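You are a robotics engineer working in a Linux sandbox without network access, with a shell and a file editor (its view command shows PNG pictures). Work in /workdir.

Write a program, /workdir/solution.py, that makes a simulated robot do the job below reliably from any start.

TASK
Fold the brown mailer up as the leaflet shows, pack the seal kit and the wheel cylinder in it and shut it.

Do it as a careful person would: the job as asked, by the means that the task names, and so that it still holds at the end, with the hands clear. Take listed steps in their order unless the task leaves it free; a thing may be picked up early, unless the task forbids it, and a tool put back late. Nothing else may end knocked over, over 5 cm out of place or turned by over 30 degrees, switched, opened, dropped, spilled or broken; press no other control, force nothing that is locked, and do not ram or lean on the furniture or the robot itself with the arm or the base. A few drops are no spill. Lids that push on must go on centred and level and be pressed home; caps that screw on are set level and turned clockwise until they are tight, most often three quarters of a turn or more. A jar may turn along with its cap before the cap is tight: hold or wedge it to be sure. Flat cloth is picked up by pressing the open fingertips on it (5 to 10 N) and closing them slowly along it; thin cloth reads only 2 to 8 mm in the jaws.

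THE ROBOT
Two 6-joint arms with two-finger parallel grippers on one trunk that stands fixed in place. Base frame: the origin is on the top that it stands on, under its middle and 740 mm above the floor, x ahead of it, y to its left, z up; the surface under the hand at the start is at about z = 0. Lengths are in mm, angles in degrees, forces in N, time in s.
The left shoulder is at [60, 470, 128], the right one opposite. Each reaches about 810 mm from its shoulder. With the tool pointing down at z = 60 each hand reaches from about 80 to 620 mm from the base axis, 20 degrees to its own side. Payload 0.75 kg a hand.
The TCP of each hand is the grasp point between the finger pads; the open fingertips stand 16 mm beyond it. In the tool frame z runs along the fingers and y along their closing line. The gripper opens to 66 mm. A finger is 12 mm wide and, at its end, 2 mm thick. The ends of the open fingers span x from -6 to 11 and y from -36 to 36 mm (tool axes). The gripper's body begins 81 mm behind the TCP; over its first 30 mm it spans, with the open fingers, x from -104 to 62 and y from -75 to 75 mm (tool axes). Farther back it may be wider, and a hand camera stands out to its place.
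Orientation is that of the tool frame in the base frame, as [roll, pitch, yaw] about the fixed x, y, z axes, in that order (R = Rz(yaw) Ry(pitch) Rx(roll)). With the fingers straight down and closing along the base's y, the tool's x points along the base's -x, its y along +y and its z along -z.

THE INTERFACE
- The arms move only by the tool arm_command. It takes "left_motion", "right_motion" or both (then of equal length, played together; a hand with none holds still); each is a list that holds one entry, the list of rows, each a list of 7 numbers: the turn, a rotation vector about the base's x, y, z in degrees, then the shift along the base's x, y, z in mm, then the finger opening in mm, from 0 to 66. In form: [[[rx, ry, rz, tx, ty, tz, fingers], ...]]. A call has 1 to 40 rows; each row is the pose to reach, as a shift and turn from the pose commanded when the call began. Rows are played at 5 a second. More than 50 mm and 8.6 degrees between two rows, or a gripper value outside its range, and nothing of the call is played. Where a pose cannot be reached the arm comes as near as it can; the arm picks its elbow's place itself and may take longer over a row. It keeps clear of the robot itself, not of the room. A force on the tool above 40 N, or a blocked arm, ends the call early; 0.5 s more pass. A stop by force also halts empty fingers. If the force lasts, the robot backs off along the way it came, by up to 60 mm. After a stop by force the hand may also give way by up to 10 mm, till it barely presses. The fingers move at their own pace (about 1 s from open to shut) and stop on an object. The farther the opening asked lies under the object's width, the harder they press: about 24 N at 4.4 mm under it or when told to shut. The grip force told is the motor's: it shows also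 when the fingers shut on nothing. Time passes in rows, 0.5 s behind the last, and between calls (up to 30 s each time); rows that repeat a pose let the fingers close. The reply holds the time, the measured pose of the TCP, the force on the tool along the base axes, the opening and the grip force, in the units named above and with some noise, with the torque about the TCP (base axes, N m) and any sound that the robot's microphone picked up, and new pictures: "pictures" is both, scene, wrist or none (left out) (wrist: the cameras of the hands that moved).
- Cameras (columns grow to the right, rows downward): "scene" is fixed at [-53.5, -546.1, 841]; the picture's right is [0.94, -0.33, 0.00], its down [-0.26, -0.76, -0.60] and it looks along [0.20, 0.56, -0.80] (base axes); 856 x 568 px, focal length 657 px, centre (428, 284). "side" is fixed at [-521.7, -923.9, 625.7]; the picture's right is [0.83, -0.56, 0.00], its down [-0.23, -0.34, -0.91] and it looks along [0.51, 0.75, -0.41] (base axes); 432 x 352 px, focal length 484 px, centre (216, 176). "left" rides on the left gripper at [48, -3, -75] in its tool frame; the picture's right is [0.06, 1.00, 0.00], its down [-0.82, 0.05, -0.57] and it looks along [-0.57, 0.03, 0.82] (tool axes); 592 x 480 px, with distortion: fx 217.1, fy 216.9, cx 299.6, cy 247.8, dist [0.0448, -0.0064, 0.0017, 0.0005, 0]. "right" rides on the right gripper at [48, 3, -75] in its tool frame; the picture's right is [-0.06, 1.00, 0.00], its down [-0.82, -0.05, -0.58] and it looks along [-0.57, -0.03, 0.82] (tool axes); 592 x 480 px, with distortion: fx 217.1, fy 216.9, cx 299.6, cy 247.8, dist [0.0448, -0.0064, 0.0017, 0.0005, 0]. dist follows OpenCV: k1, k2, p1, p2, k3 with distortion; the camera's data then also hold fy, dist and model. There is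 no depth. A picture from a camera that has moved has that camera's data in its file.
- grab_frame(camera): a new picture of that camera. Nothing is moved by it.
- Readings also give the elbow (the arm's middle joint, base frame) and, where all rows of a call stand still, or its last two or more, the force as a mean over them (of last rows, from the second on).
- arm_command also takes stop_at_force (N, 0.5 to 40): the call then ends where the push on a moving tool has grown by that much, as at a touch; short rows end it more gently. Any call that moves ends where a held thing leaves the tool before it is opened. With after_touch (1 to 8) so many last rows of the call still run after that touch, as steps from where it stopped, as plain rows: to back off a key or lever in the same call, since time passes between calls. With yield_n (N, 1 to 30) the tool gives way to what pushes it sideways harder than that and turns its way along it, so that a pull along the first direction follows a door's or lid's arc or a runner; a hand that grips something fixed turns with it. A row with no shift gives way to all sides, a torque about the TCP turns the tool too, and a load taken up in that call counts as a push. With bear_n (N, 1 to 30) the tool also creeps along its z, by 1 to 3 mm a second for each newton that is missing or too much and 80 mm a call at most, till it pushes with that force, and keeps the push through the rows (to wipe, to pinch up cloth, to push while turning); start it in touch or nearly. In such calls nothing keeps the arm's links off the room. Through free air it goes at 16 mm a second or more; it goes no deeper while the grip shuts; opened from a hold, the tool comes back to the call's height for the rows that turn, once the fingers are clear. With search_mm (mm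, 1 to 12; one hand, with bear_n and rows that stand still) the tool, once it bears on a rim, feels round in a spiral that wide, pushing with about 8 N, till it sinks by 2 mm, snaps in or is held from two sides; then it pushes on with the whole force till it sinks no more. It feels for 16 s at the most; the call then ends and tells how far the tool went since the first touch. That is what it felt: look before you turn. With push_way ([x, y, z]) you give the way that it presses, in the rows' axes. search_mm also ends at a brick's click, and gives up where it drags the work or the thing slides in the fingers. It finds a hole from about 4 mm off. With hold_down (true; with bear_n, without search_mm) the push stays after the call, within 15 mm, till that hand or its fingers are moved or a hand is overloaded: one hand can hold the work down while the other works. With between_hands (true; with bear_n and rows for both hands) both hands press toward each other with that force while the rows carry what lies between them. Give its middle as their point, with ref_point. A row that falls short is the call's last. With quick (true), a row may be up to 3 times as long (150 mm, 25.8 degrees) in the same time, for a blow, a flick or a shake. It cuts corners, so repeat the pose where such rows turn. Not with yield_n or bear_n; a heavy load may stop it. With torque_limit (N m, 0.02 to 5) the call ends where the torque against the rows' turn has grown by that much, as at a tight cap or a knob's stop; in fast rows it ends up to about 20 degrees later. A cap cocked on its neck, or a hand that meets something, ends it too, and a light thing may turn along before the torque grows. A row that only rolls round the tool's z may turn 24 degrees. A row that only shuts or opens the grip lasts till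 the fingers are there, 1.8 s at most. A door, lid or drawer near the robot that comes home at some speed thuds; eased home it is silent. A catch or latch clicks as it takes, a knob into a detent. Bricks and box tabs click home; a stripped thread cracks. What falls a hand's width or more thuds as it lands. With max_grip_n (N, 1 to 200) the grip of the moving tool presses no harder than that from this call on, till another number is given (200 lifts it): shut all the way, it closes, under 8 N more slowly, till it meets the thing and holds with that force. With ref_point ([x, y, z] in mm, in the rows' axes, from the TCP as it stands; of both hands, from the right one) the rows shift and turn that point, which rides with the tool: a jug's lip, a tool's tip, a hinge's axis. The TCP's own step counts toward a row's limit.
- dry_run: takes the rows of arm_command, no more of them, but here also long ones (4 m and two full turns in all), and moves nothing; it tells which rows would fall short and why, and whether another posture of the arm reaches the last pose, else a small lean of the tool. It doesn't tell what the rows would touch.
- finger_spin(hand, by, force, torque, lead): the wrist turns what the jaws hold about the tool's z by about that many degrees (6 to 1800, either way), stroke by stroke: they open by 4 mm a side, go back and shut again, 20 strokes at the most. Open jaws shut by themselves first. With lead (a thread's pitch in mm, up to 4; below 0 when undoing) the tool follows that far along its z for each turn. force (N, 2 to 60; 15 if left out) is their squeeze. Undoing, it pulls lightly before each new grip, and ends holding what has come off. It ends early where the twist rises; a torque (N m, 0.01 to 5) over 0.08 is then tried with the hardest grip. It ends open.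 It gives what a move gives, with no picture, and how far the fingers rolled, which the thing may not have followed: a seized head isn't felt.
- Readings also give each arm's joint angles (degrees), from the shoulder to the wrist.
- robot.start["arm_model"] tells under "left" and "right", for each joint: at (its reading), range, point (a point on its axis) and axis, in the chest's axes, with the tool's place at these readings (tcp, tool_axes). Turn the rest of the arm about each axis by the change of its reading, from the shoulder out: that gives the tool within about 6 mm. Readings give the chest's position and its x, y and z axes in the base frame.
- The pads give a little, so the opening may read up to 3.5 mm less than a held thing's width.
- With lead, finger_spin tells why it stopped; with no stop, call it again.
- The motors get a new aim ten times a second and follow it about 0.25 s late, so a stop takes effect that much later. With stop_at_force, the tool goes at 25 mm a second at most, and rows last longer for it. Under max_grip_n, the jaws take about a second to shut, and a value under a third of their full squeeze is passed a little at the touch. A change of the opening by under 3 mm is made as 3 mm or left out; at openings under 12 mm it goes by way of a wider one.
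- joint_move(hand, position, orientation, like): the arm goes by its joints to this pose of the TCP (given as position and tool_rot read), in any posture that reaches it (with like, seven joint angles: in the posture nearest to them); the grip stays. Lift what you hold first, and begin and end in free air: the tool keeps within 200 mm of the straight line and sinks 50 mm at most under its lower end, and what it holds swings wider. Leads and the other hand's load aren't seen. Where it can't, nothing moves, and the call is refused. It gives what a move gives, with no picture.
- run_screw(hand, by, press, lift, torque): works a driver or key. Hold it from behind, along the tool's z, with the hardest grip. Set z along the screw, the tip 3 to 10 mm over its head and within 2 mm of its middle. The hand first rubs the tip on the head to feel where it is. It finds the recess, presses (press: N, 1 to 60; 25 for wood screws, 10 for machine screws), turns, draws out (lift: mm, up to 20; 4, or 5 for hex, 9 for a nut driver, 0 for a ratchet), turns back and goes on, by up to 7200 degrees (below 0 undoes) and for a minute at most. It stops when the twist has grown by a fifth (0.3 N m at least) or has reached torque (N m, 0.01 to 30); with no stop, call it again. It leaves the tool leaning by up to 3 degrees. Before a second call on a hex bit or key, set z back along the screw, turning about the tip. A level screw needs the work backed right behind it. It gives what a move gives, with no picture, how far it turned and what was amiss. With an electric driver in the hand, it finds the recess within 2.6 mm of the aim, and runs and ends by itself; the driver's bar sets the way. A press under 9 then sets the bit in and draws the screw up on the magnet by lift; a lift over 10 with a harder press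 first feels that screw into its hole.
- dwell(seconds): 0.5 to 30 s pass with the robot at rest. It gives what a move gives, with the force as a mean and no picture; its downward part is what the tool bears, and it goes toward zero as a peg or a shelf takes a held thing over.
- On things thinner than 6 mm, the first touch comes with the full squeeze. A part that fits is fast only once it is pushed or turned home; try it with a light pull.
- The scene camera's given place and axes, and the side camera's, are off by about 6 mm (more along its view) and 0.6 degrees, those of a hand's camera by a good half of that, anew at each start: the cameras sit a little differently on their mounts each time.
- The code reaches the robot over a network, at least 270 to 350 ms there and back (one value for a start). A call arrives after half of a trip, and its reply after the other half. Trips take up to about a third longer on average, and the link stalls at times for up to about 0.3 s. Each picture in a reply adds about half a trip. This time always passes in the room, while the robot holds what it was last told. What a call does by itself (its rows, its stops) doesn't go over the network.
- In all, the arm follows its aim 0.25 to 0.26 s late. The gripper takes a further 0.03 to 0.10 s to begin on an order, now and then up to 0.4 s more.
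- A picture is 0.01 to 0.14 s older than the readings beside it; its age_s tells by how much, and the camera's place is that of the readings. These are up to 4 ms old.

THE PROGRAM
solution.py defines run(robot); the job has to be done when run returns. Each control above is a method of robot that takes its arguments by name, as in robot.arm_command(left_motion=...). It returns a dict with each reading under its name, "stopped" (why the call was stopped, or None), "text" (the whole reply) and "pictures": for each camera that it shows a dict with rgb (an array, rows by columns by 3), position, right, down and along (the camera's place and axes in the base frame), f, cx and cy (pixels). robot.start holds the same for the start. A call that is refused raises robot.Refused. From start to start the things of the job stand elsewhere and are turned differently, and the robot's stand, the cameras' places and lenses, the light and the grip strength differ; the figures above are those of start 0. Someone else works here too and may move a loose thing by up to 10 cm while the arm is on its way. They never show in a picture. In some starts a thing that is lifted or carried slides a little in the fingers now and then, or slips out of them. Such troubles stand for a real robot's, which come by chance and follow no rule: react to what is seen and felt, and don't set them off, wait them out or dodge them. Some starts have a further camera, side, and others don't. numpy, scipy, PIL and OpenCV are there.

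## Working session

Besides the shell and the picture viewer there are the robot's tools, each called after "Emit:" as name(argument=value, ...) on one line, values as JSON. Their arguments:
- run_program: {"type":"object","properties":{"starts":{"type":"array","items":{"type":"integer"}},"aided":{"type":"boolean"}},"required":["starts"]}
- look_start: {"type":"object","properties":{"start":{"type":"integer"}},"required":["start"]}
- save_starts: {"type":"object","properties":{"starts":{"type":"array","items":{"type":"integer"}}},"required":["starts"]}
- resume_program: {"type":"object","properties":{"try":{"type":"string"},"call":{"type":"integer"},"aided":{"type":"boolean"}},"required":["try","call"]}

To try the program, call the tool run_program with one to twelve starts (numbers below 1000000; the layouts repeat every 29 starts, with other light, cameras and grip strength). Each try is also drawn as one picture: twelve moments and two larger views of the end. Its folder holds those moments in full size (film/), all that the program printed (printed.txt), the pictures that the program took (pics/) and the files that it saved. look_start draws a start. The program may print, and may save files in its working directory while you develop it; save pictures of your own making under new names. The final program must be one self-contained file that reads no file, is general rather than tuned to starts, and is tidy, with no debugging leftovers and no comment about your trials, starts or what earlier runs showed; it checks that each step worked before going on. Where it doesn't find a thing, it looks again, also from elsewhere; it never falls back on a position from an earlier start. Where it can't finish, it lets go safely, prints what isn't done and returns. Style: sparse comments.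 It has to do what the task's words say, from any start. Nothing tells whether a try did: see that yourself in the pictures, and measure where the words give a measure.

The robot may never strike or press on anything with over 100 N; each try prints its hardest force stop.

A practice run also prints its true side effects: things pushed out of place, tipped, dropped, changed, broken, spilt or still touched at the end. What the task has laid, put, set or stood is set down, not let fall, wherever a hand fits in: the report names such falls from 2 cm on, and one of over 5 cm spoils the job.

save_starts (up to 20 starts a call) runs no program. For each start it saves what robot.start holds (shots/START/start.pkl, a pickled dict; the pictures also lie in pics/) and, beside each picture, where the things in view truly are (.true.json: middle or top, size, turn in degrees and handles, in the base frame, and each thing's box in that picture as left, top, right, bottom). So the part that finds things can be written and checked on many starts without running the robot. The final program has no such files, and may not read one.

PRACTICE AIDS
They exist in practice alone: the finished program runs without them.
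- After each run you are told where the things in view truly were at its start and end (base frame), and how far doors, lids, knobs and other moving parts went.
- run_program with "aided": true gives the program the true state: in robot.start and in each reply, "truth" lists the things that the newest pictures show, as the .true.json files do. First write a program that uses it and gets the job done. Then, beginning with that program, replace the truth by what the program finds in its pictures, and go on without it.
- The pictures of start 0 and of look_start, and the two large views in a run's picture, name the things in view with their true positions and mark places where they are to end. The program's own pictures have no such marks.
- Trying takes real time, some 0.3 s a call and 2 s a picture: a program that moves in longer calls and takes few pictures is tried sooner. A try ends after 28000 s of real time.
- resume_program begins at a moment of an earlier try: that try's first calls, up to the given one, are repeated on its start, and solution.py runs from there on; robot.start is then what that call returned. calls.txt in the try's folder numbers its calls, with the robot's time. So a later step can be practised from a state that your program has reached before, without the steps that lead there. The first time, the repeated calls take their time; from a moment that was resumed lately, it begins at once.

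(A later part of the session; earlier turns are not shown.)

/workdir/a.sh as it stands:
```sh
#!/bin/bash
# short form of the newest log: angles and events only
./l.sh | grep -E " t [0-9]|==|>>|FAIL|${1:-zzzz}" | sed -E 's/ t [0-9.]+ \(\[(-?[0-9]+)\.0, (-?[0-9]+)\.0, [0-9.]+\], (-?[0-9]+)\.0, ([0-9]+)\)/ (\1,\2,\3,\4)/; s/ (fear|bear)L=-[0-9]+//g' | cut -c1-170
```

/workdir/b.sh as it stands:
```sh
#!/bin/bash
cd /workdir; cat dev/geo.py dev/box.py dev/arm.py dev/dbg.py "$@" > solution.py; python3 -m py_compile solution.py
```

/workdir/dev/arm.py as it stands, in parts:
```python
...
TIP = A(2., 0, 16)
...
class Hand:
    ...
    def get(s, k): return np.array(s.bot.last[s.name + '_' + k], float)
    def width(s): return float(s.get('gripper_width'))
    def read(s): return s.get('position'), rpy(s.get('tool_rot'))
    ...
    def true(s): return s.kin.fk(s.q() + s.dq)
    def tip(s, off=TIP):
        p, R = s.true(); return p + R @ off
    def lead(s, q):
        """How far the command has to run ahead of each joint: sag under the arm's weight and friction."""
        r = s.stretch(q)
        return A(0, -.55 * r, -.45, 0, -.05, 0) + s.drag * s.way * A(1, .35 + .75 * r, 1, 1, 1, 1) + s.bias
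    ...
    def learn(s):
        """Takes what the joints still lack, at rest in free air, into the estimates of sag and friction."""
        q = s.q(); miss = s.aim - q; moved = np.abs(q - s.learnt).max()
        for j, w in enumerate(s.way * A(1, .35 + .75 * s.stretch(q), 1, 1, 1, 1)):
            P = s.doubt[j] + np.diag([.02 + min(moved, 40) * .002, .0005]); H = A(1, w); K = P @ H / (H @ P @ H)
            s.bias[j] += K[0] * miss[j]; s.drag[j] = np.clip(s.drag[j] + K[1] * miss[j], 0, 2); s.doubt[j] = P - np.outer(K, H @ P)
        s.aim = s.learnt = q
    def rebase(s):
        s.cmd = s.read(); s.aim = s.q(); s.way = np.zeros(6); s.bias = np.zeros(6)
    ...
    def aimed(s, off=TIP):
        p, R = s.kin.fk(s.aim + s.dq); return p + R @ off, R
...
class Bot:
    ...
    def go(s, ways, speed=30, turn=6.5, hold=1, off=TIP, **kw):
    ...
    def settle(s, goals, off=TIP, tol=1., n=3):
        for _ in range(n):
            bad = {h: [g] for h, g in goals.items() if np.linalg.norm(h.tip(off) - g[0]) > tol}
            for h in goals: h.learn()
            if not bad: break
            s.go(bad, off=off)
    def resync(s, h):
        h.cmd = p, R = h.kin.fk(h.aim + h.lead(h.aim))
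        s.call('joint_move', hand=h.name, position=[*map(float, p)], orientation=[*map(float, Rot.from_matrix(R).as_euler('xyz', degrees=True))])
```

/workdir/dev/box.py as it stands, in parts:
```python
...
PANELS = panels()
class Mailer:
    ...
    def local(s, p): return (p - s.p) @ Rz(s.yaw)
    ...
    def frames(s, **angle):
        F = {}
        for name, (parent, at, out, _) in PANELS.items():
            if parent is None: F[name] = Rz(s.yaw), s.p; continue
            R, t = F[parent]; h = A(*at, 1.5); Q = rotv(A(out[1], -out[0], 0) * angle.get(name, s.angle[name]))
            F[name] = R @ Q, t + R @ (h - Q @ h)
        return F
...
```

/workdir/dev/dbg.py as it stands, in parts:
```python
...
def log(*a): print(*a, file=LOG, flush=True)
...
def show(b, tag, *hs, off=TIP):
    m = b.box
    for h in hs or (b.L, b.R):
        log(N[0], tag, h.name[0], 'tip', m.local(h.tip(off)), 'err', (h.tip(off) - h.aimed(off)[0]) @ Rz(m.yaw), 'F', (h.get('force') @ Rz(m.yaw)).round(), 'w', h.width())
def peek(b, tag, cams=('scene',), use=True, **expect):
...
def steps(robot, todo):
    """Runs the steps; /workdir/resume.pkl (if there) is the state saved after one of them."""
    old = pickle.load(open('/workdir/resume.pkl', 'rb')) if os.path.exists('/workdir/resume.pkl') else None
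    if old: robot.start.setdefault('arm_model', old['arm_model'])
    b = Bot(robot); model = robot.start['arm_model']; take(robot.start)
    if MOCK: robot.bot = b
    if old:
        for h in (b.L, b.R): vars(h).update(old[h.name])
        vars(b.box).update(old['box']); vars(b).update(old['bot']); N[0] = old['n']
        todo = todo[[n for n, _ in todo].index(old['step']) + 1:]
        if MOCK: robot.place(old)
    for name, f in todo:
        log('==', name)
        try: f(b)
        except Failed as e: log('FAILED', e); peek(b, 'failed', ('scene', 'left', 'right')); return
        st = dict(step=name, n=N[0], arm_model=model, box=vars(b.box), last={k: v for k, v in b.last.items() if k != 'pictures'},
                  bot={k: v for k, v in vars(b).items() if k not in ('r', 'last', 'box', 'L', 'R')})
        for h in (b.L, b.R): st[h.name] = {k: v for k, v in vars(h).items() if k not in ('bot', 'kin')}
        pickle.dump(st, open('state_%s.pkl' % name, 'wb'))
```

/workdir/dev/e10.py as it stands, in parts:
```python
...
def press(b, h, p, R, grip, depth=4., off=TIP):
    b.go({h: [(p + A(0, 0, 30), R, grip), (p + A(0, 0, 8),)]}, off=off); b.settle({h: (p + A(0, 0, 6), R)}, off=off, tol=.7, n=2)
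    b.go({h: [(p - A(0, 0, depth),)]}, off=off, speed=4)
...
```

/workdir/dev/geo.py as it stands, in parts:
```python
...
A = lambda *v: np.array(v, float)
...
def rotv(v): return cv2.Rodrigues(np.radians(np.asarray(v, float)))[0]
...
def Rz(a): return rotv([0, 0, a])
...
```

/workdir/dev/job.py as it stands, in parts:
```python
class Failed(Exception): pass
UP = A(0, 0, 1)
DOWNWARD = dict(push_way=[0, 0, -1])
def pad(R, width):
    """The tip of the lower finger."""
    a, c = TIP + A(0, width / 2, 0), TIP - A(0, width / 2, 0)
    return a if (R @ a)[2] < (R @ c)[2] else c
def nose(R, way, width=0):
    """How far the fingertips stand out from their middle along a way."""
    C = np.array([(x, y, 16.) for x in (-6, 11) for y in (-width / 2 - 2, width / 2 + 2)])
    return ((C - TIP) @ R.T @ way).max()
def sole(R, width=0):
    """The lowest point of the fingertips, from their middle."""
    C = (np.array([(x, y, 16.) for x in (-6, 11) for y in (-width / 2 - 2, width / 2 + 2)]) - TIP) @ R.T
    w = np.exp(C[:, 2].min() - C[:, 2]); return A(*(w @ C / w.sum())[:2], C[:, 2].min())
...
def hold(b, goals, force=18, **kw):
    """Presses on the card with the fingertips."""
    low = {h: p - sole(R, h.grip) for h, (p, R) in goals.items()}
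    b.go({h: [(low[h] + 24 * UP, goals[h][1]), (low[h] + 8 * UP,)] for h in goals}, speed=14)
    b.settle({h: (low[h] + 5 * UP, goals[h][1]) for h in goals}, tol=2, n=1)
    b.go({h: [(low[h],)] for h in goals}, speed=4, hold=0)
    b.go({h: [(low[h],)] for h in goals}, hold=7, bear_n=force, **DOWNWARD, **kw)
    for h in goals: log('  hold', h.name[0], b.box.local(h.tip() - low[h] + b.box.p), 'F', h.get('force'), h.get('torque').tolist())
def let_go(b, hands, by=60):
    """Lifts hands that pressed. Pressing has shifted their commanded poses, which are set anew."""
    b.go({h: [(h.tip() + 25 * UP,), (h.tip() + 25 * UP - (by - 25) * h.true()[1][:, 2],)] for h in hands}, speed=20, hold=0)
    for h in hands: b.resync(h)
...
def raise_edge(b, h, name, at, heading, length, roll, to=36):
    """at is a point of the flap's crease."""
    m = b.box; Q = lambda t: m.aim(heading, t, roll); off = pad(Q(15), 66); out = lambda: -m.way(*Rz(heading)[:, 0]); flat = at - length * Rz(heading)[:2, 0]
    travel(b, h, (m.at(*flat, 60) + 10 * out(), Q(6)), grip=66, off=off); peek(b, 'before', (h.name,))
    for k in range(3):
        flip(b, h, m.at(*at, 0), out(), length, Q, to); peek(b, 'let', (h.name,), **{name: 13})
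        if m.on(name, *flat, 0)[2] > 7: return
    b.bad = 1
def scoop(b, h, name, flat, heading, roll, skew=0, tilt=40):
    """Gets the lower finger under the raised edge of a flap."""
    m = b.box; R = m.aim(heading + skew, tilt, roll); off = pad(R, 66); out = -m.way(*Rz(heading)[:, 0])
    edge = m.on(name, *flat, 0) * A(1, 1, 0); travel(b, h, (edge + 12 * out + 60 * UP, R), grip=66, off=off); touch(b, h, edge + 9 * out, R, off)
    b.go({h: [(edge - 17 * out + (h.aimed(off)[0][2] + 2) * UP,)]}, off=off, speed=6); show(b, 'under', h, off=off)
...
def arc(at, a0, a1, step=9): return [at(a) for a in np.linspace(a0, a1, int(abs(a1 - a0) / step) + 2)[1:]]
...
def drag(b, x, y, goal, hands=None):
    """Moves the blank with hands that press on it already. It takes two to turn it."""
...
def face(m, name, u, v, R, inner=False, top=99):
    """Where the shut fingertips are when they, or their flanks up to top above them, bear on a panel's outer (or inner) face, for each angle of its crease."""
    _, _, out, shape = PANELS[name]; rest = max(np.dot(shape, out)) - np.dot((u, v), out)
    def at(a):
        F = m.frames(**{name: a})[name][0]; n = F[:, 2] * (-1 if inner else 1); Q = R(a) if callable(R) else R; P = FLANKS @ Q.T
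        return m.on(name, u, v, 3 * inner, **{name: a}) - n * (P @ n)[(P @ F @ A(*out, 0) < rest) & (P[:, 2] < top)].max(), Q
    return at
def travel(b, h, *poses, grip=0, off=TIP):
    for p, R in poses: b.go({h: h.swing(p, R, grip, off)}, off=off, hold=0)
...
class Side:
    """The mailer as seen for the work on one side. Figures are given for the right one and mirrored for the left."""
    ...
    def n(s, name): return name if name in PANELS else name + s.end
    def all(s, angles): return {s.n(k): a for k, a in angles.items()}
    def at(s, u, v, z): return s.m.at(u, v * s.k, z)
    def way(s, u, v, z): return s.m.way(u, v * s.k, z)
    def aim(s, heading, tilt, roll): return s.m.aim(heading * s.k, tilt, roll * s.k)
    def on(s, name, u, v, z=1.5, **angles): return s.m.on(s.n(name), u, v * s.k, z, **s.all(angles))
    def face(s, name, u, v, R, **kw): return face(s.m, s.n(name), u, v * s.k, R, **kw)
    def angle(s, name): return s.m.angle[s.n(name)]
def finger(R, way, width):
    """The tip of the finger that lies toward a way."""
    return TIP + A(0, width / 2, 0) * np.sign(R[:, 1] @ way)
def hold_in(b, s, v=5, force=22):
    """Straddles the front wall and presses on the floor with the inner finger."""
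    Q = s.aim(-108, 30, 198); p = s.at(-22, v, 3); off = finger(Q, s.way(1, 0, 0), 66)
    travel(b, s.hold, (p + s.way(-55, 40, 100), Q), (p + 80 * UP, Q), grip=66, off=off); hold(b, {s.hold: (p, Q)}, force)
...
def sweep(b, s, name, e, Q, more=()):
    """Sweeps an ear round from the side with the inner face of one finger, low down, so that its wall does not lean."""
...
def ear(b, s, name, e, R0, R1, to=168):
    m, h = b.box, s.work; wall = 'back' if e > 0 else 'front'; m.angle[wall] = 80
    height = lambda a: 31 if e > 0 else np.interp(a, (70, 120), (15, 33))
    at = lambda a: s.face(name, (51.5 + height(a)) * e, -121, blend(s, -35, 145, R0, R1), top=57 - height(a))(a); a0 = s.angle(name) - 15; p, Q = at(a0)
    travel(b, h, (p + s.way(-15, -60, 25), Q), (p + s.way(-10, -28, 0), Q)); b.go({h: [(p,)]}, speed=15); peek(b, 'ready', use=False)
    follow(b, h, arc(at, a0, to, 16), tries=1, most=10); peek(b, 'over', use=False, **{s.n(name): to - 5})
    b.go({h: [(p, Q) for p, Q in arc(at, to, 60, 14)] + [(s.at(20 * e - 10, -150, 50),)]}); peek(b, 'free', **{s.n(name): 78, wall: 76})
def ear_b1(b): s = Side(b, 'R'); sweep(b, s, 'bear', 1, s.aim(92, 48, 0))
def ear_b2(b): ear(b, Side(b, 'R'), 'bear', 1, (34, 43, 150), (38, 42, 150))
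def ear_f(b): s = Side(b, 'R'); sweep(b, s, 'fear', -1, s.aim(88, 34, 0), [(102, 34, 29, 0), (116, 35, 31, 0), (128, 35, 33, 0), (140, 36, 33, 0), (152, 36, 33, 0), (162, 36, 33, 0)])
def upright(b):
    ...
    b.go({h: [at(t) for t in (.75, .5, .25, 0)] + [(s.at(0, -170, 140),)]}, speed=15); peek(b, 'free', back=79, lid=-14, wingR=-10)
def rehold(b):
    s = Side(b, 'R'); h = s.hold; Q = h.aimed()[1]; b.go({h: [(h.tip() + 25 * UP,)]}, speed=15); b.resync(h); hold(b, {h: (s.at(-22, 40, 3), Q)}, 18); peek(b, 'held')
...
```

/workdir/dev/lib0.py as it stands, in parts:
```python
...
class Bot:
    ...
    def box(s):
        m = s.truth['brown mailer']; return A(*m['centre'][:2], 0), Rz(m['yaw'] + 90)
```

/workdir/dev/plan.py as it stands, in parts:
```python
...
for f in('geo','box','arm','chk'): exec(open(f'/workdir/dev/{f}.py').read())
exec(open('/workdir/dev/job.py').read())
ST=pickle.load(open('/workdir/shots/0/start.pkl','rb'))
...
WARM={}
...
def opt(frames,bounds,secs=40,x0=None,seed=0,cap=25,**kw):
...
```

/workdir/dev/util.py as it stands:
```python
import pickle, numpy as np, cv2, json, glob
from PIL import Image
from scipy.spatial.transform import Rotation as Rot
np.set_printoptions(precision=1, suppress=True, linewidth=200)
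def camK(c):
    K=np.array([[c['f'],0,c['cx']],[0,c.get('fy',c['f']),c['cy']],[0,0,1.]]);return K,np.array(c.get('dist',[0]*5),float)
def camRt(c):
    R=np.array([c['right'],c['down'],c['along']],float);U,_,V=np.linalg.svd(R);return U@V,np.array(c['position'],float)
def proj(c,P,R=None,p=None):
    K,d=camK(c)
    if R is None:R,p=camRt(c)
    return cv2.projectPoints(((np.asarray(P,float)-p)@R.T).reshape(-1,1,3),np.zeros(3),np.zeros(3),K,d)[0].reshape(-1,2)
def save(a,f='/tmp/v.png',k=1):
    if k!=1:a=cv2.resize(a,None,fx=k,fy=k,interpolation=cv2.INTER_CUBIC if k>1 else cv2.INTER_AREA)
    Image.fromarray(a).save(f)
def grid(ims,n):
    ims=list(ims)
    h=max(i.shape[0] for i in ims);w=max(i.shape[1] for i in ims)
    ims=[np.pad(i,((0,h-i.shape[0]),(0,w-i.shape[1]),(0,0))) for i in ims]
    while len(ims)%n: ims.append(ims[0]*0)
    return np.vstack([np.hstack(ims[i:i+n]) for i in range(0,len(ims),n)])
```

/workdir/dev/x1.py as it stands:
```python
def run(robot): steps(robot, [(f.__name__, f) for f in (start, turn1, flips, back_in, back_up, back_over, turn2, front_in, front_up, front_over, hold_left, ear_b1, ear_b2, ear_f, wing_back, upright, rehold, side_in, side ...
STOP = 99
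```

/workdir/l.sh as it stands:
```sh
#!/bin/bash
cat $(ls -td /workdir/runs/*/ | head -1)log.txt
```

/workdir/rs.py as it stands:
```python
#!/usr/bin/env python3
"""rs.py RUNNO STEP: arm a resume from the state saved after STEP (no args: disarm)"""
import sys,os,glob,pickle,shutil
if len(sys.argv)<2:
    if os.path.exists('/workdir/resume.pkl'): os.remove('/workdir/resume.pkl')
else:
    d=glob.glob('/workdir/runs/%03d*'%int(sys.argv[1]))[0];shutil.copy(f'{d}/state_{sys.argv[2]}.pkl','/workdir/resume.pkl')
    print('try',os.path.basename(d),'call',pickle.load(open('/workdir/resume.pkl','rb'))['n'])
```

Emit:
resume_program(try="065_start0", call=308, aided=true)

```text
start 0: the program ran to its end; ended at 540 s after 21 calls; force stops 0; side effects: parcel is still touched; picture: runs/066_start0/film.png
truly, at the start (base frame, mm): brown mailer middle [159.0, 145.0, 2.0], turned -79.0 degrees; seal kit middle [77.0, -302.0, 20.0], turned 164.0 degrees; brown mailer inside top [163.0, 146.0, 3.0], turned -79.0 degrees; wheel cylinder middle [104.0, -210.0, 25.0], turned 164.0 degrees; brown mailer right lid wing middle [341.0, 77.0, 2.0], turned to 0.0 degrees (shut 90.0, open 0.0); brown mailer right back ear middle [260.0, 55.0, 2.0], turned to 0.0 degrees (shut 90.0, open 0.0); brown mailer lid middle [322.0, 176.0, 2.0], turned to -0.0 degrees (shut 90.0, open 0.0); brown mailer tuck flap middle [399.0, 191.0, 2.0], turned to -0.0 degrees (shut 90.0, open 0.0); brown mailer back wall middle [241.0, 161.0, 2.0], turned to -0.0 degrees (shut 90.0, open 0.0); blue shorts middle [345.0, -374.0, 33.0], its own corners (two of the hem, then the upper outer ends) [[337.0, -426.0, 1.0], [454.0, -421.0, 1.0], [468.0, -313.0, 3.0], [319.0, -286.0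, 3.0]], the middle of its top edge [424.0, -358.0, 1.0], 18% lying open; box leaflet middle [577.0, 127.0, 133.0], turned -96.0 degrees; brown mailer right outer wall middle [182.0, 26.0, 2.0], turned to -0.0 degrees (shut 90.0, open 0.0); brown mailer right wall top middle [188.0, -9.0, 2.0], turned to -0.0 degrees (shut 90.0, open 0.0); brown mailer right inner wall middle [195.0, -43.0, 2.0], turned to -0.0 degrees (shut 90.0, open 0.0); brown mailer left lid wing middle [303.0, 275.0, 2.0], turned to 0.0 degrees (shut 90.0, open 0.0); brown mailer left back ear middle [220.0, 266.0, 2.0], turned to 0.0 degrees (shut 90.0, open 0.0)
truly, at the end (base frame, mm): brown mailer middle [313.0, 132.0, 2.0], turned -91.0 degrees; seal kit middle [77.0, -302.0, 20.0], turned 164.0 degrees; brown mailer inside top [317.0, 132.0, 3.0], turned -91.0 degrees; wheel cylinder middle [104.0, -210.0, 25.0], turned 164.0 degrees; brown mailer right wall top middle [311.0, 47.0, 66.0], turned to 94.7 degrees (shut 90.0, open 0.0); brown mailer front wall middle [262.0, 133.0, 34.0], turned to 90.5 degrees (shut 90.0, open 0.0); brown mailer right inner wall middle [311.0, 50.0, 34.0], turned to 84.6 degrees (shut 90.0, open 0.0); brown mailer left front ear middle [252.0, 237.0, 33.0], turned to -31.6 degrees (shut 90.0, open 0.0); brown mailer right outer wall middle [311.0, 43.0, 34.0], turned to 89.6 degrees (shut 90.0, open 0.0); brown mailer right front ear middle [283.0, 47.0, 32.0], turned to 89.5 degrees (shut 90.0, open 0.0); brown mailer right lid wing middle [370.0, 30.0, 115.0], turned to -2.6 degrees (shut 90.0, open 0.0); brown mailer right back ear middle [340.0, 46.0, 32.0], turned to 89.5 degrees (shut 90.0, open 0.0); brown mailer left outer wall middle [316.0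, 253.0, 2.0], turned to 0.0 degrees (shut 90.0, open 0.0); brown mailer lid middle [371.0, 131.0, 116.0], turned to -9.2 degrees (shut 90.0, open 0.0); brown mailer back wall middle [364.0, 131.0, 34.0], turned to 90.6 degrees (shut 90.0, open 0.0); brown mailer left back ear middle [379.0, 234.0, 33.0], turned to -34.9 degrees (shut 90.0, open 0.0)
truly, parts that move: brown mailer right lid wing turns from 90 (shut) to 0 (open) degrees: 0 at the start, -21.7 to 15.4 on the way, -2.6 at the end; brown mailer right back ear turns from 90 (shut) to 0 (open) degrees: 0 at the start, 0 to 90.2 on the way, 89.5 at the end; brown mailer lid turns from 90 (shut) to 0 (open) degrees: -0 at the start, -37.9 to -0 on the way, -9.2 at the end; brown mailer tuck flap turns from 90 (shut) to 0 (open) degrees: -0 at the start, -0 to 16 on the way, 16 at the end; brown mailer back wall turns from 90 (shut) to 0 (open) degrees: -0 at the start, -0 to 92.7 on the way, 90.6 at the end; brown mailer right outer wall turns from 90 (shut) to 0 (open) degrees: -0 at the start, -0 to 90.4 on the way, 89.6 at the end; brown mailer right wall top turns from 90 (shut) to 0 (open) degrees: -0 at the start, -0 to 98.9 on the way, 94.7 at the end; brown mailer right inner wall turns from 90 (shut) to 0 (open) degrees: -0 at the start, -0 to 115.5 on the way, 84.6 at the end
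```

```bash
cd /workdir; ./a.sh "tip" | sed -E 's/ (fear|bear)L=-[0-9]+//g'
```

```text
== seat
312 off (315,138,-1,0) front=90 back=91 lid=-6 tuck=15 fearR=90 bearR=90 wingR=-3 outerR=90 topR=76 innerR=103
316 >> heard: click
318 p6 (315,138,-1,0) front=90 back=91 lid=-9 tuck=16 fearR=90 bearR=90 wingR=-3 outerR=90 topR=93 innerR=86
318 p r tip [  2.7 -75.6  69.1] err [ 2.2  1.  -2.5] F [ 6. 15. 12.] w 0.0
320 p12 (315,138,-1,0) front=90 back=91 lid=-9 tuck=16 fearR=90 bearR=90 wingR=-3 outerR=90 topR=94 innerR=86
320 p r tip [  2.7 -75.5  68.9] err [ 2.3  1.1 -2.7] F [ 5. 12. 17.] w 0.0
322 p18 (315,138,-1,0) front=90 back=91 lid=-9 fearR=90 bearR=90 wingR=-3 outerR=90 topR=95 innerR=85
322 p r tip [  3.1 -69.4  54.7] err [  2.6   7.2 -16.9] F [ 4. 13. 14.] w 0.0
324 p24 (315,138,-1,0) front=90 back=91 lid=-9 fearR=89 bearR=90 wingR=-3 outerR=90 topR=95 innerR=85
324 p r tip [  0.8 -60.7  38.5] err [  0.3  15.9 -33.1] F [ 3. 20. 22.] w 0.0
329 off (313,132,-1,0) front=90 back=91 lid=-9 tuck=16 fearR=90 bearR=90 wingR=-3 outerR=90 topR=95 innerR=85
```

```bash
cd /workdir
python3 - <<'E'
s=open('/workdir/dev/job.py').read()
i=s.index('def rehold')
s=s[:i]+'''def rehold(b, s):
    h = s.hold; Q = h.aimed()[1]; b.go({h: [(h.tip() + 25 * UP,)]}, speed=15); b.resync(h); hold(b, {h: (s.at(-22, 40 if s.k > 0 else 15, 3), Q)}, 18); peek(b, 'held')
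def side_in(b, s): scoop(b, s.work, s.n('inner'), (-6, -223 * s.k), 90 * s.k, -90 * s.k)
curl = lambda a: dict(outer=a, top=6 + a * .06, inner=10 + a * .2)
def side_up(b, s):
    h = s.work; Q = h.aimed()[1]; off = pad(Q, 66); at = lambda a: (s.on('inner', -6, -200, 0, **curl(a)), Q)
    b.go({h: arc(at, 2, 74, 8)}, off=off, speed=15); peek(b, 'up', use=False, **s.all(curl(74)))
    b.go({h: arc(at, 74, 25, 8) + [(at(25)[0] + s.way(0, -45, 0),)]}, off=off, speed=20); peek(b, 'free', **s.all(curl(36)))
def side_over(b, s):
    m, h = b.box, s.work; Q = lambda t: rotv(m.way(0, -15, 0)) @ s.aim(90, t, 90); lead = lambda w: finger(Q(0), s.way(0, 1, 0), w)
    e = s.on('inner', -10, -223, 0); top = lambda a: s.on('inner', -10, -223, 0, **curl(a)) + s.way(0, -6, -13)
    travel(b, h, (e + s.way(0, -60, 60), s.aim(90, 12, 0)), (e + s.way(0, -40, 0), Q(8)), (e + s.way(0, -25, -13), Q(8)), grip=66, off=lead(66)); h.learn()
    b.go({h: [(top(a),) for a in np.linspace(s.angle('outer'), 75, 4)]}, off=lead(66), speed=15); peek(b, 'push', **s.all(curl(75)))
    lag = np.zeros(3)
    def tell():
        F, t = m.frames()[s.n('inner')]; log('    on inner', (h.tip(lead(h.width())) - t) @ F, 'tip', m.local(h.tip()), 'w', h.width(), 'F', (h.get('force') @ Rz(m.yaw)).round(), h.get('gripper_force'))
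    for outer, g, tilt, w in ((84, 50, 10, 66), (86, 75, 12, 66), (88, 100, 12, 64), (90, 120, 12, 56), (90, 135, 10, 48), (90, 148, 8, 39), (90, 158, 6, 31)):
        k = dict(outer=outer, top=g * .47, inner=g * .53); p = s.on('inner', -10, -213, 0, **k) - Q(tilt) @ (lead(w) - TIP)
        for _ in range(2):
            if not b.go({h: [(p + lag, Q(tilt), w)]}, speed=10)['stopped']: break
        lag += .7 * (p - h.tip()); peek(b, 'roll%d' % g, (h.name,), **s.all(dict(k, fear=90, bear=90))); tell()
    p = h.tip() * UP + s.at(-10, -85, 0)
    b.go({h: [(p + lag * A(1, 1, 0) + 1.5 * UP, Q(4), 0)]}, hold=8); peek(b, 'pinch', (h.name,), **s.all(dict(top=76, inner=103))); tell()
def seat(b, s):
    m, h = b.box, s.work; h.rebase(); p, Q = h.aimed(); b.go({h: [(None, None, 30)]}, hold=3); top = p * A(1, 1, 0) + s.way(0, 1.5, 70) - sole(Q) * UP
    b.go({h: [(top + 12 * UP,), (top + 12 * UP, None, 4)]}, speed=12, hold=4); b.settle({h: (top + 6 * UP, Q)}, n=2); b.go({h: [(top,)]}, speed=4, hold=0)
    for f in (7, 12, 17):
        r = b.go({h: [(None,)]}, hold=7, bear_n=f, **DOWNWARD); peek(b, 'p%d' % f, (h.name,), **s.all(dict(top=90, inner=90))); show(b, 'p', h)
        if 'click' in r.get('text', 'click'): break
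    let_go(b, [h]); peek(b, 'off')
def cross(b):
    L, R = b.L, b.R; travel(b, R, (A(270, -150, 160), aim(90, 30, 0)))
    L.rebase(); b.go({L: [(None,)]}, hold=5, bear_n=8, **DOWNWARD); b.along = 0; drag(b, 250, 85, 0, [L]); let_go(b, [L], 110)
def flip_left(b): b.bad = 0; raise_edge(b, b.L, 'innerL', A(-22, 160), -90, 63, 90)
def hold_right(b):
    travel(b, b.L, (b.box.at(-20, 230, 150), b.box.aim(-90, 30, 0))); hold_in(b, Side(b, 'L'), v=-8, force=20); peek(b, 'held')
def sided(f, end):
    g = lambda b: f(b, Side(b, end)); g.__name__ = f.__name__ + end; return g
'''
s=s.replace("def ear_b1(b): s = Side(b, 'R'); sweep(b, s,","def ear_b1(b, s): sweep(b, s,").replace("def ear_b2(b): ear(b, Side(b, 'R'),","def ear_b2(b, s): ear(b, s,").replace("def ear_f(b): s = Side(b, 'R'); sweep","def ear_f(b, s): sweep")
s=s.replace("wall = 'back' if e > 0 else 'front'; m.angle[wall] = 80","wall = 'back' if e > 0 else 'front'; lean = 80 if s.k > 0 else 90; m.angle[wall] = lean").replace("{s.n(name): 78, wall: 76}","{s.n(name): 87, wall: lean}")
open('/workdir/dev/job.py','w').write(s)
open('/workdir/dev/x1.py','w').write('''R_, L_ = (lambda *fs: [sided(f, 'R') for f in fs]), (lambda *fs: [sided(f, 'L') for f in fs])
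TODO = [start, turn1, flips, back_in, back_up, back_over, turn2, front_in, front_up, front_over, hold_left, *R_(ear_b1, ear_b2, ear_f), wing_back, upright, *R_(rehold, side_in, side_up, side_over, seat),
        cross, flip_left, hold_right, *L_(ear_b1, ear_b2, ear_f, side_in, side_up, side_over, seat)]
def run(robot): steps(robot, [(f.__name__, f) for f in TODO[:STOP]])
STOP = 99
''')
E
sed -i "s/todo = todo\[\[n for n, _ in todo\].index(old\['step'\]) + 1:\]/names = [n for n, _ in todo]; todo = todo[names.index(old['step'] + 'R' * (old['step'] not in names)) + 1:]/" dev/dbg.py
./b.sh dev/job.py dev/x1.py; ./rs.py 65 side_up; Q=1 OWN=1 ./mock.py 0 | cut -c1-200
```

```text
try 065_start0 call 272
push [49. 42. 90.] [ -13.   70. -101.] rway:11(tip/innerR) rbox:1(finger/innerR)
roll50 [49. 42. 90.] [ -12.   71. -101.] 
roll75 [49. 42. 90.] [ -12.   67. -101.] 
roll100 [49. 42. 90.] [ -12.   65. -100.] 
roll120 [49. 42. 90.] [-13.  62. -99.] 
roll135 [49. 42. 90.] [-13.  63. -98.] 
roll148 [49. 42. 90.] [-14.  65. -98.] 
roll158 [49. 42. 90.] [-14.  67. -98.] rbox:0(finger/front)
pinch [49. 42. 90.] [-15.  69. -97.] rbox:-6(finger/innerR)
p7 [49. 42. 90.] [ -12.   76. -101.] 
p12 [49. 42. 90.] [ -12.   76. -101.] 
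p17 [49. 42. 90.] [ -12.   76. -101.] 
off [49. 42. 90.] [ -11.   92. -105.] 
moved [ 52.  34. 103.] [ 28.  52. -53.] 
before [ 9. 55. 37.] [ 28.  52. -53.] 
flip [-13.  79.  68.] [ 28.  52. -53.] lbox:-18(block/wingL)
let [ 3. 54. 45.] [ 28.  52. -53.] 
held [ 35.  71. -87.] [ 28.  39. 149.] rway:8(rail/tuck) rbox:5(block/topR)
ready [  80.   46. -132.] [ 28.  39. 149.] lbox:6(block/wingL) rbox:5(block/topR)
ear [  88.   41. -132.] [ 28.  39. 149.] lbox:-1(rail/wingL) rbox:5(block/topR)
free [  67.   55. -124.] [ 28.  39. 149.] rbox:5(block/topR)
ready [-113.   12.  -22.] [ 28.  39. 149.] lwp:-5(/) rbox:5(block/topR)
over [-87.  16. -41.] [ 28.  39. 149.] hh:-2(rail/cam) lwp:3(/) rbox:5(block/topR)
free [-83.  14. -48.] [ 28.  39. 149.] hh:1(rail/cam) lwp:4(/) rbox:5(block/topR)
ready [ 68.  23. -97.] [ 28.  39. 149.] lwp:8(/) rbox:5(block/topR)
ear [ 56.  24. -81.] [ 28.  39. 149.] lbox:-9(finger/front) rbox:5(block/topR)
free [ 44.  43. -79.] [ 28.  39. 149.] rbox:5(block/topR)
up [48. 44. 12.] [ 28.  39. 149.] rbox:5(block/topR)
free [ 53.  56. -20.] [ 28.  39. 149.] rbox:5(block/topR)
push [  -7.   54. -117.] [ 28.  39. 149.] lway:6(tip/innerL) lbox:1(finger/innerL) rbox:5(block/topR)
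roll50 [  -7.   50. -115.] [ 28.  39. 149.] rbox:5(block/topR)
roll75 [  -7.   44. -113.] [ 28.  39. 149.] hh:5(finger/cam) rbox:5(block/topR)
roll100 [  -9.   39. -111.] [ 28.  39. 149.] hh:-7(finger/cam) rbox:5(block/topR)
roll120 [ -10.   35. -109.] [ 28.  39. 149.] hh:-7(finger/cam) rbox:5(block/topR)
roll135 [ -12.   36. -107.] [ 28.  39. 149.] hh:-6(rail/cam) rbox:5(block/topR)
roll148 [ -13.   37. -105.] [ 28.  39. 149.] hh:-9(rail/cam) rbox:5(block/topR)
roll158 [ -14.   39. -104.] [ 28.  39. 149.] hh:-10(rail/cam) lbox:0(finger/front) rbox:5(block/topR)
pinch [ -15.   41. -104.] [ 28.  39. 149.] hh:-7(rail/cam) lbox:-6(finger/innerL) rbox:5(block/topR)
p7 [ -12.   51. -108.] [ 28.  39. 149.] hh:-6(rail/cam) rbox:5(block/topR)
p12 [ -12.   51. -108.] [ 28.  39. 149.] rbox:5(block/topR)
p17 [ -12.   51. -108.] [ 28.  39. 149.] rbox:5(block/topR)
off [ -10.   64. -110.] [ 28.  39. 149.] rbox:5(block/topR)
mock ok
left [   9.  -36.  113. -123.    5. -144.] [ 66.  18. 157.  88.  83. 116.] maxstep [ 6.  7.  5. 11.  8. 12.]
right [  45.   -8.   31.  -15.   35. -105.] [ 76.  46. 120.  43.  94. 159.] maxstep [ 2.  5. 11.  4.  5.  7.]
```

```bash
cat /tmp/o12.py; echo ----; cat /tmp/o13.py; cd /workdir; python3 - <<'E'
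import glob,json,numpy as np
for k in range(29):
    T={t['name']:t for f in glob.glob(f'/workdir/shots/{k}/pics/*.true.json') for t in json.load(open(f))['things']}
    g=lambda n:(tuple(int(x) for x in T[n]['centre'][:2]),int(T[n]['yaw'])) if n in T else None
    m=g('brown mailer');print(k,m and (m[0],m[1]+90),'kit',g('seal kit'),'cyl',g('wheel cylinder'),'leaf',g('box leaflet'),[ (n,tuple(int(x) for x in t['centre'][:2])) for n,t in T.items() if not n.startswith(('brown','seal','wheel','box'))])
E
```

```text
exec(open('/workdir/dev/plan.py').read())
m.p,m.yaw=A(266,158,0),5.
W=dict(front=86,back=86,lid=4,innerR=12,fearL=-38,bearL=-38,tuck=15)
def pre(**k): m.angle.update(dict.fromkeys(PANELS,0.));m.angle.update(W);m.angle.update(k)
def ear(name,e,a,Q,h,r,**k):
    pre();p,Q=face(m,name,(51.5+h)*e,-85-r,Q,top=58-h)(a);return dict(W,**{name:max(a,-38)},**k),(p,Q,0,TIP)
which=sys.argv[1]
name,e,other,AS,x0={'1':('bearR',1,dict(fearR=-38),(-50,-10,40,80),[125,105,45,50,0,30,32]),'2':('bearR',1,dict(fearR=-38),(28,70,105,148),[38,35,45,38,173,30,34]),'f':('fearR',-1,dict(bearR=80),(-52,0,50,100,148),[32,30,28,33,-63,32,34])}[which]
def F(h0,h1,t0,t1,roll,h,r):
    P=lambda k,*v:np.interp(k,(AS[0],AS[-1]),v)
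    return [(a,dict(R=r)) for a,r in [ear(name,e,k,m.aim(P(k,h0,h1),P(k,t0,t1),roll),h,r,**other) for k in AS]]
H=(90,160) if which=='1' else (0,130)
x=opt(F,dict(h0=H,h1=H,t0=(10,58),t1=(10,58),roll=(-180,180),h=(24,34),r=(30,36)),70,skip=('base',name),x0=x0)
print(which,[WARM[k,'R'][3:].round() for k in range(len(AS))])
----
exec(open('/workdir/dev/plan.py').read())
m.p,m.yaw=A(260,158,0),3.
W=dict(front=88,back=88,lid=4,innerR=12,fearL=-35,bearL=-38,tuck=15)
def pre(**k): m.angle.update(dict.fromkeys(PANELS,0.));m.angle.update(W);m.angle.update(k)
def ear(name,e,a,Q,h,r,**k):
    pre();p,Q=face(m,name,(51.5+h)*e,-85-r,Q,top=58-h)(a);return dict(W,**{name:max(a,-38)},**k),(p,Q,0,TIP)
V=float(sys.argv[1])
def F(u,hd,t,roll,bh,bt,br):
    Q=m.aim(hd,t,roll);L=m.at(u,V,3)-sole(Q,66),Q,66,TIP
    if (sole(Q,66)@m.way(1,0,0))<25: L=m.at(u,V,-60),Q,66,TIP
    return [(a,dict(R=r,L=L)) for a,r in [ear('bearR',1,148,m.aim(bh,bt,br),31,36,fearR=-35),ear('bearR',1,35,m.aim(bh,bt+3,br),31,32,fearR=-35),ear('fearR',-1,148,m.aim(30,33,-63),31,36,bearR=80)]]
x=opt(F,dict(u=(-30,0),hd=(-120,-60),t=(15,44),roll=(150,210),bh=(20,60),bt=(28,48),br=(130,180)),50,skip=('base','bearR','fearR'),x0=[-20,-88,36,188,31,38,150])
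print([WARM[0,k][3:].round() for k in 'LR'])
0 ((159, 145), 11) kit ((77, -302), 164) cyl ((104, -210), 164) leaf ((577, 127), -96) [('blue shorts', (345, -374))]
1 ((83, 192), 39) kit ((81, -169), 28) cyl ((125, -255), 28) leaf ((535, 74), -100) [('goods board', (102, -209))]
2 ((77, 198), -20) kit ((109, -222), -90) cyl ((13, -222), -90) leaf ((489, 133), -90) [('goods board', (64, -222))]
3 ((122, 178), -23) kit ((18, -189), 84) cyl ((114, -199), 84) leaf ((534, 172), -111) []
4 ((79, 165), 14) kit ((127, -276), -163) cyl ((99, -184), -163) leaf ((537, 25), -109) [('goods board', (114, -233))]
5 ((145, 133), 28) kit ((154, -167), -58) cyl ((73, -218), -58) leaf ((558, 53), -97) []
6 ((47, 202), 13) kit ((134, -272), -115) cyl ((47, -232), -115) leaf ((555, 134), -79) [('blue shorts', (345, -374))]
7 ((113, 189), -16) kit ((56, -274), -164) cyl ((29, -182), -164) leaf ((540, 3), -82) []
8 ((110, 201), -34) kit ((138, -207), -108) cyl ((47, -177), -108) leaf ((599, 78), -97) [('goods board', (95, -192))]
9 ((158, 263), -8) kit ((113, -164), 24) cyl ((152, -252), 24) leaf None [('blue shorts', (345, -374))]
10 ((161, 155), -32) kit ((102, -274), -140) cyl ((41, -200), -141) leaf ((553, 152), -77) [('blue shorts', (345, -374))]
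11 ((93, 199), 29) kit ((152, -196), -101) cyl ((58, -178), -101) leaf ((493, 187), -108) [('blue shorts', (295, -374)), ('goods board', (108, -187))]
12 ((88, 191), 16) kit ((49, -219), 38) cyl ((108, -294), 38) leaf ((543, 96), -101) [('blue shorts', (346, -374))]
13 ((111, 133), -8) kit ((91, -275), 166) cyl ((114, -182), 166) leaf ((548, 136), -91) [('blue shorts', (345, -374)), ('goods board', (102, -232))]
14 ((87, 186), -8) kit ((151, -272), -100) cyl ((56, -255), -100) leaf ((535, 238), -77) [('blue shorts', (345, -374)), ('goods board', (106, -264))]
15 ((153, 151), -18) kit ((196, -218), -103) cyl ((102, -196), -103) leaf ((552, 104), -102) [('goods board', (152, -208))]
16 ((91, 209), -29) kit ((25, -247), 81) cyl ((119, -262), 81) leaf ((556, 160), -108) []
17 ((148, 127), -5) kit ((137, -206), -97) cyl ((42, -194), -97) leaf ((578, 113), -86) []
18 ((162, 111), -3) kit ((71, -216), 14) cyl ((94, -310), 14) leaf ((563, 217), -87) []
19 ((83, 188), 26) kit ((93, -268), -177) cyl ((88, -172), -177) leaf ((588, 57), -87) []
20 ((141, 150), -8) kit ((92, -315), 158) cyl ((127, -225), 158) leaf ((582, 63), -82) [('blue shorts', (345, -424))]
21 ((164, 188), 0) kit ((139, -255), 178) cyl ((143, -159), 178) leaf ((546, 171), -104) [('goods board', (141, -210))]
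22 ((73, 192), 21) kit ((176, -163), 109) cyl ((266, -131), 109) leaf ((585, 83), -88) [('goods board', (218, -148))]
23 ((163, 149), -32) kit ((128, -182), 1) cyl ((129, -278), 1) leaf ((596, 55), -82) [('blue shorts', (346, -374))]
24 ((145, 153), -13) kit ((140, -204), -107) cyl ((48, -176), -107) leaf ((549, 203), -76) [('goods board', (97, -191))]
25 ((61, 181), -33) kit ((60, -222), 35) cyl ((115, -301), 35) leaf ((581, 62), -79) [('blue shorts', (346, -374)), ('goods board', (86, -259))]
26 ((103, 206), 25) kit ((39, -245), 174) cyl ((49, -150), 174) leaf None [('blue shorts', (345, -374))]
27 ((97, 204), -37) kit ((144, -224), -104) cyl ((51, -201), -104) leaf ((553, 147), -72) [('goods board', (101, -213))]
28 ((108, 179), 3) kit ((126, -186), -17) cyl ((98, -277), -17) leaf ((540, 102), -105) [('blue shorts', (346, -374)), ('goods board', (113, -229))]
```

```bash
mkdir -p /workdir/dev/o; cd /workdir; cat > dev/o/o14.py <<'E'
exec(open('/workdir/dev/plan.py').read())
W=dict(front=90,back=90,lid=-8,innerL=12,fearL=-33,bearL=-36,tuck=15,fearR=90,bearR=90,outerR=90,topR=90,innerR=90)
def pre(**k): m.angle.update(dict.fromkeys(PANELS,0.));m.angle.update(W);m.angle.update(k)
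class B: box=m;L='L';R='R'
s=Side(B,'L')
def sw(e,Q,a,r,z,w): return s.at(e*(51.5-r*np.sin(np.radians(a))),-88-r*np.cos(np.radians(a)),z)-Q@(finger(Q,s.way(e,0,0),w)-TIP),Q,w,TIP
def ear2(a,Q): pre();return (*s.face('bear',82.5,-121,Q,top=26)(a),0,TIP)
def hol(u,v,hd,t,roll,w=66):
    Q=s.aim(hd,t,roll);off=finger(Q,s.way(1,0,0),w);return s.at(u,v,3)+UP*((Q@(off-TIP))[2]+nose(Q,-UP,w)),Q,w,off
def roll(g,tilt,w):
    pre();Q=rotv(m.way(0,-15,0))@s.aim(90,tilt,90);k=dict(outer=90,top=g*.47,inner=g*.53)
    return dict(W,fearL=90,bearL=90,**s.all(k)),(s.on('inner',-10,-213,0,**k),Q,w,finger(Q,s.way(0,1,0),w))
def E(x,y,yaw,bh,bt,br,v,hd,t,ro):
    m.p,m.yaw=A(x,y,0),yaw;H=hol(-22,v,hd,t,ro);Q1,Q2,Q3=s.aim(92,48,0),s.aim(bh,bt,br),s.aim(88,34,0)
    return [(dict(W,**k),dict(L=L,R=H)) for k,L in(({'bearL':-45},sw(1,Q1,-50,26,17,60)),({'bearL':90},sw(1,Q1,90,34,27,28)),({'bearL':40},ear2(40,Q2)),({'bearL':160},ear2(160,Q2)),
      ({'bearL':87,'fearL':-45},sw(-1,Q3,-50,26,17,60)),({'bearL':87,'fearL':140},sw(-1,Q3,140,36,33,0)))]
def S(u,v,hd,t,ro):
    m.p,m.yaw=A(260,60,0),20;H=hol(u,v,hd,t,ro)
    return [(a,dict(L=L,R=H)) for a,L in(roll(100,12,64),roll(150,8,38))]
if sys.argv[1]=='e':
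    x=opt(E,dict(x=(235,275),y=(30,110),yaw=(-10,40),bh=(25,50),bt=(36,48),br=(140,165),v=(-5,12),hd=(-120,-80),t=(15,35),ro=(170,210)),90,skip=('base','bearL','fearL'),x0=[260,60,20,36,42,150,0,-108,25,198])
    print([WARM[k,'L'][3:].round() for k in range(6)])
else:
    for sd,x0 in((0,[-22,35,-108,20,198]),(1,[-22,35,0,20,90])): x=opt(S,dict(u=(-30,-10),v=(25,45),hd=(-180,60),t=(0,40),ro=(-200,200)),45,skip=('base','innerL'),x0=x0,seed=sd)
E
export OMP_NUM_THREADS=1; python3 dev/o/o14.py e > /tmp/a.txt & python3 dev/o/o14.py s > /tmp/b.txt; wait; cat /tmp/a.txt /tmp/b.txt
```

```text
-2 x=250 y=49 yaw=40 bh=50 bt=48 br=155 v=6 hd=-110 t=16 ro=193 | 1Lbox:-1(rail/wingL) 0Lbox:5(block/wingL) 5Lbox:9(rail/wingL) 3hh:10(rail/cam) 3Lbox:10(rail/front) 5Lfbox:13(finger/front)
-2 x=235 y=62 yaw=40 bh=39 bt=37 br=140 v=12 hd=-108 t=15 ro=170 | 1Lbox:-1(rail/wingL) 0Lbox:5(block/wingL) 3hh:8(rail/cam) 5Lbox:9(rail/wingL) 3Lbox:12(cam/wingL) 5Lfbox:13(finger/front)
[array([-134.,   26.,  154.]), array([-116.,   26.,  140.]), array([-48.,  55., -16.]), array([-48.,  55., -24.]), array([-59.,  26.,  94.]), array([-50.,  25.,  77.])]
13 u=-21 v=45 hd=-81 t=30 ro=-76 | 1Lfbox:17(finger/front) 0Lfbox:20(finger/topL) 0Rfbox:23(finger/outerR) 1Rfbox:23(finger/outerR) 1Lbox:24(cam/wingL) 0Rbox:25(cam/wingR)
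13 u=-22 v=39 hd=-49 t=23 ro=111 | 1Lfbox:17(finger/front) 0Lfbox:20(finger/topL) 0Rfbox:22(finger/innerR) 1Rfbox:22(finger/innerR) 1hh:23(rail/rail) 1Lbox:24(cam/wingL)
13 u=-22 v=44 hd=-86 t=27 ro=-68 | 1Lfbox:17(finger/front) 0Lfbox:20(finger/topL) 0Rfbox:24(finger/topR) 1Rfbox:24(finger/topR) 1Lbox:24(cam/wingL) 0Rbox:25(cam/wingR)
13 u=-28 v=44 hd=-96 t=29 ro=-60 | 1Lfbox:17(finger/front) 0Lfbox:20(finger/topL) 0Rfbox:22(finger/front) 1Rfbox:22(finger/front) 1Lbox:24(cam/wingL) 0Rbox:24(cam/wingR)
```

```bash
cd /workdir; python3 - <<'E'
s=open('dev/o/o14.py').read()
s=s[:s.index('def E(')]+'''def E(x,y,yaw,bh,bt,br,h1,t1,h3,t3,hd,t,ro):
    m.p,m.yaw=A(x,y,0),yaw;H=hol(-22,42,hd,t,ro);Q1,Q2,Q3=s.aim(h1,t1,0),s.aim(bh,bt,br),s.aim(h3,t3,0)
    return [(dict(W,**k),dict(L=L,R=H)) for k,L in(({'bearL':-45},sw(1,Q1,-50,26,17,60)),({'bearL':90},sw(1,Q1,90,34,27,28)),({'bearL':40},ear2(40,Q2)),({'bearL':160},ear2(160,Q2)),
      ({'bearL':87,'fearL':-45},sw(-1,Q3,-50,26,17,60)),({'bearL':87,'fearL':140},sw(-1,Q3,140,36,33,0)))]+[(a,dict(L=L,R=H)) for a,L in(roll(150,8,38),)]
yw={'a':(-10,12),'b':(12,35)}[sys.argv[1]]
x=opt(E,dict(x=(235,270),y=(30,100),yaw=yw,bh=(-10,50),bt=(30,48),br=(130,200),h1=(84,96),t1=(46,55),h3=(80,92),t3=(28,44),hd=(-100,-70),t=(22,36),ro=(-90,-55)),110,skip=('base','bearL','fearL','innerL'),x0=[255,55,yw[0]+10,20,42,160,90,53,86,36,-84,28,-70])
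print([WARM[k,'L'][3:].round() for k in range(7)],WARM[0,'R'][3:].round())
'''
open('dev/o/o15.py','w').write(s)
E
export OMP_NUM_THREADS=1; python3 dev/o/o15.py a > /tmp/a.txt & python3 dev/o/o15.py b > /tmp/b.txt; wait; cat /tmp/a.txt /tmp/b.txt
```

```text
5 x=270 y=44 yaw=0 bh=22 bt=33 br=152 h1=84 t1=55 h3=86 t3=28 hd=-85 t=24 ro=-79 | 1Lbox:10(rail/wingL) 0Lbox:12(block/wingL) 5Lbox:12(rail/wingL) 5Lfbox:12(finger/front) 3Lbox:15(rail/front) 4Lwp:16(/)
5 x=270 y=37 yaw=2 bh=26 bt=35 br=147 h1=84 t1=55 h3=87 t3=28 hd=-90 t=29 ro=-69 | 1Lbox:10(rail/wingL) 5Lbox:11(rail/wingL) 0Lbox:12(block/wingL) 5Lfbox:12(finger/front) 3Lbox:14(rail/front) 4Lwp:15(/)
[array([ 110.,   40., -146.]), array([ 118.,   36., -148.]), array([-53.,  24., -66.]), array([-48.,  32., -64.]), array([ 36.,  23., -60.]), array([ 28.,  27., -49.]), array([ -17.,   41., -100.])] [  29.   29. -123.]
5 x=270 y=100 yaw=12 bh=27 bt=34 br=145 h1=84 t1=55 h3=87 t3=28 hd=-80 t=30 ro=-88 | 4Lwp:9(/) 5Lbox:10(rail/wingL) 1Lbox:10(rail/wingL) 0Lbox:12(block/wingL) 5Lfbox:13(finger/front) 5Lwp:14(/)
4 x=270 y=65 yaw=12 bh=34 bt=36 br=135 h1=85 t1=55 h3=88 t3=28 hd=-81 t=28 ro=-72 | 5Lbox:9(rail/wingL) 4Lwp:9(/) 1Lbox:10(rail/wingL) 0Lbox:12(block/wingL) 5Lfbox:13(finger/front) 3Lbox:14(cam/wingL)
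[array([ 127.,   38., -157.]), array([ 139.,   33., -160.]), array([-63.,  26., -40.]), array([-56.,  32., -42.]), array([ 27.,  17., -41.]), array([ 20.,  22., -33.]), array([-20.,  42., -86.])] [  27.   33. -123.]
```

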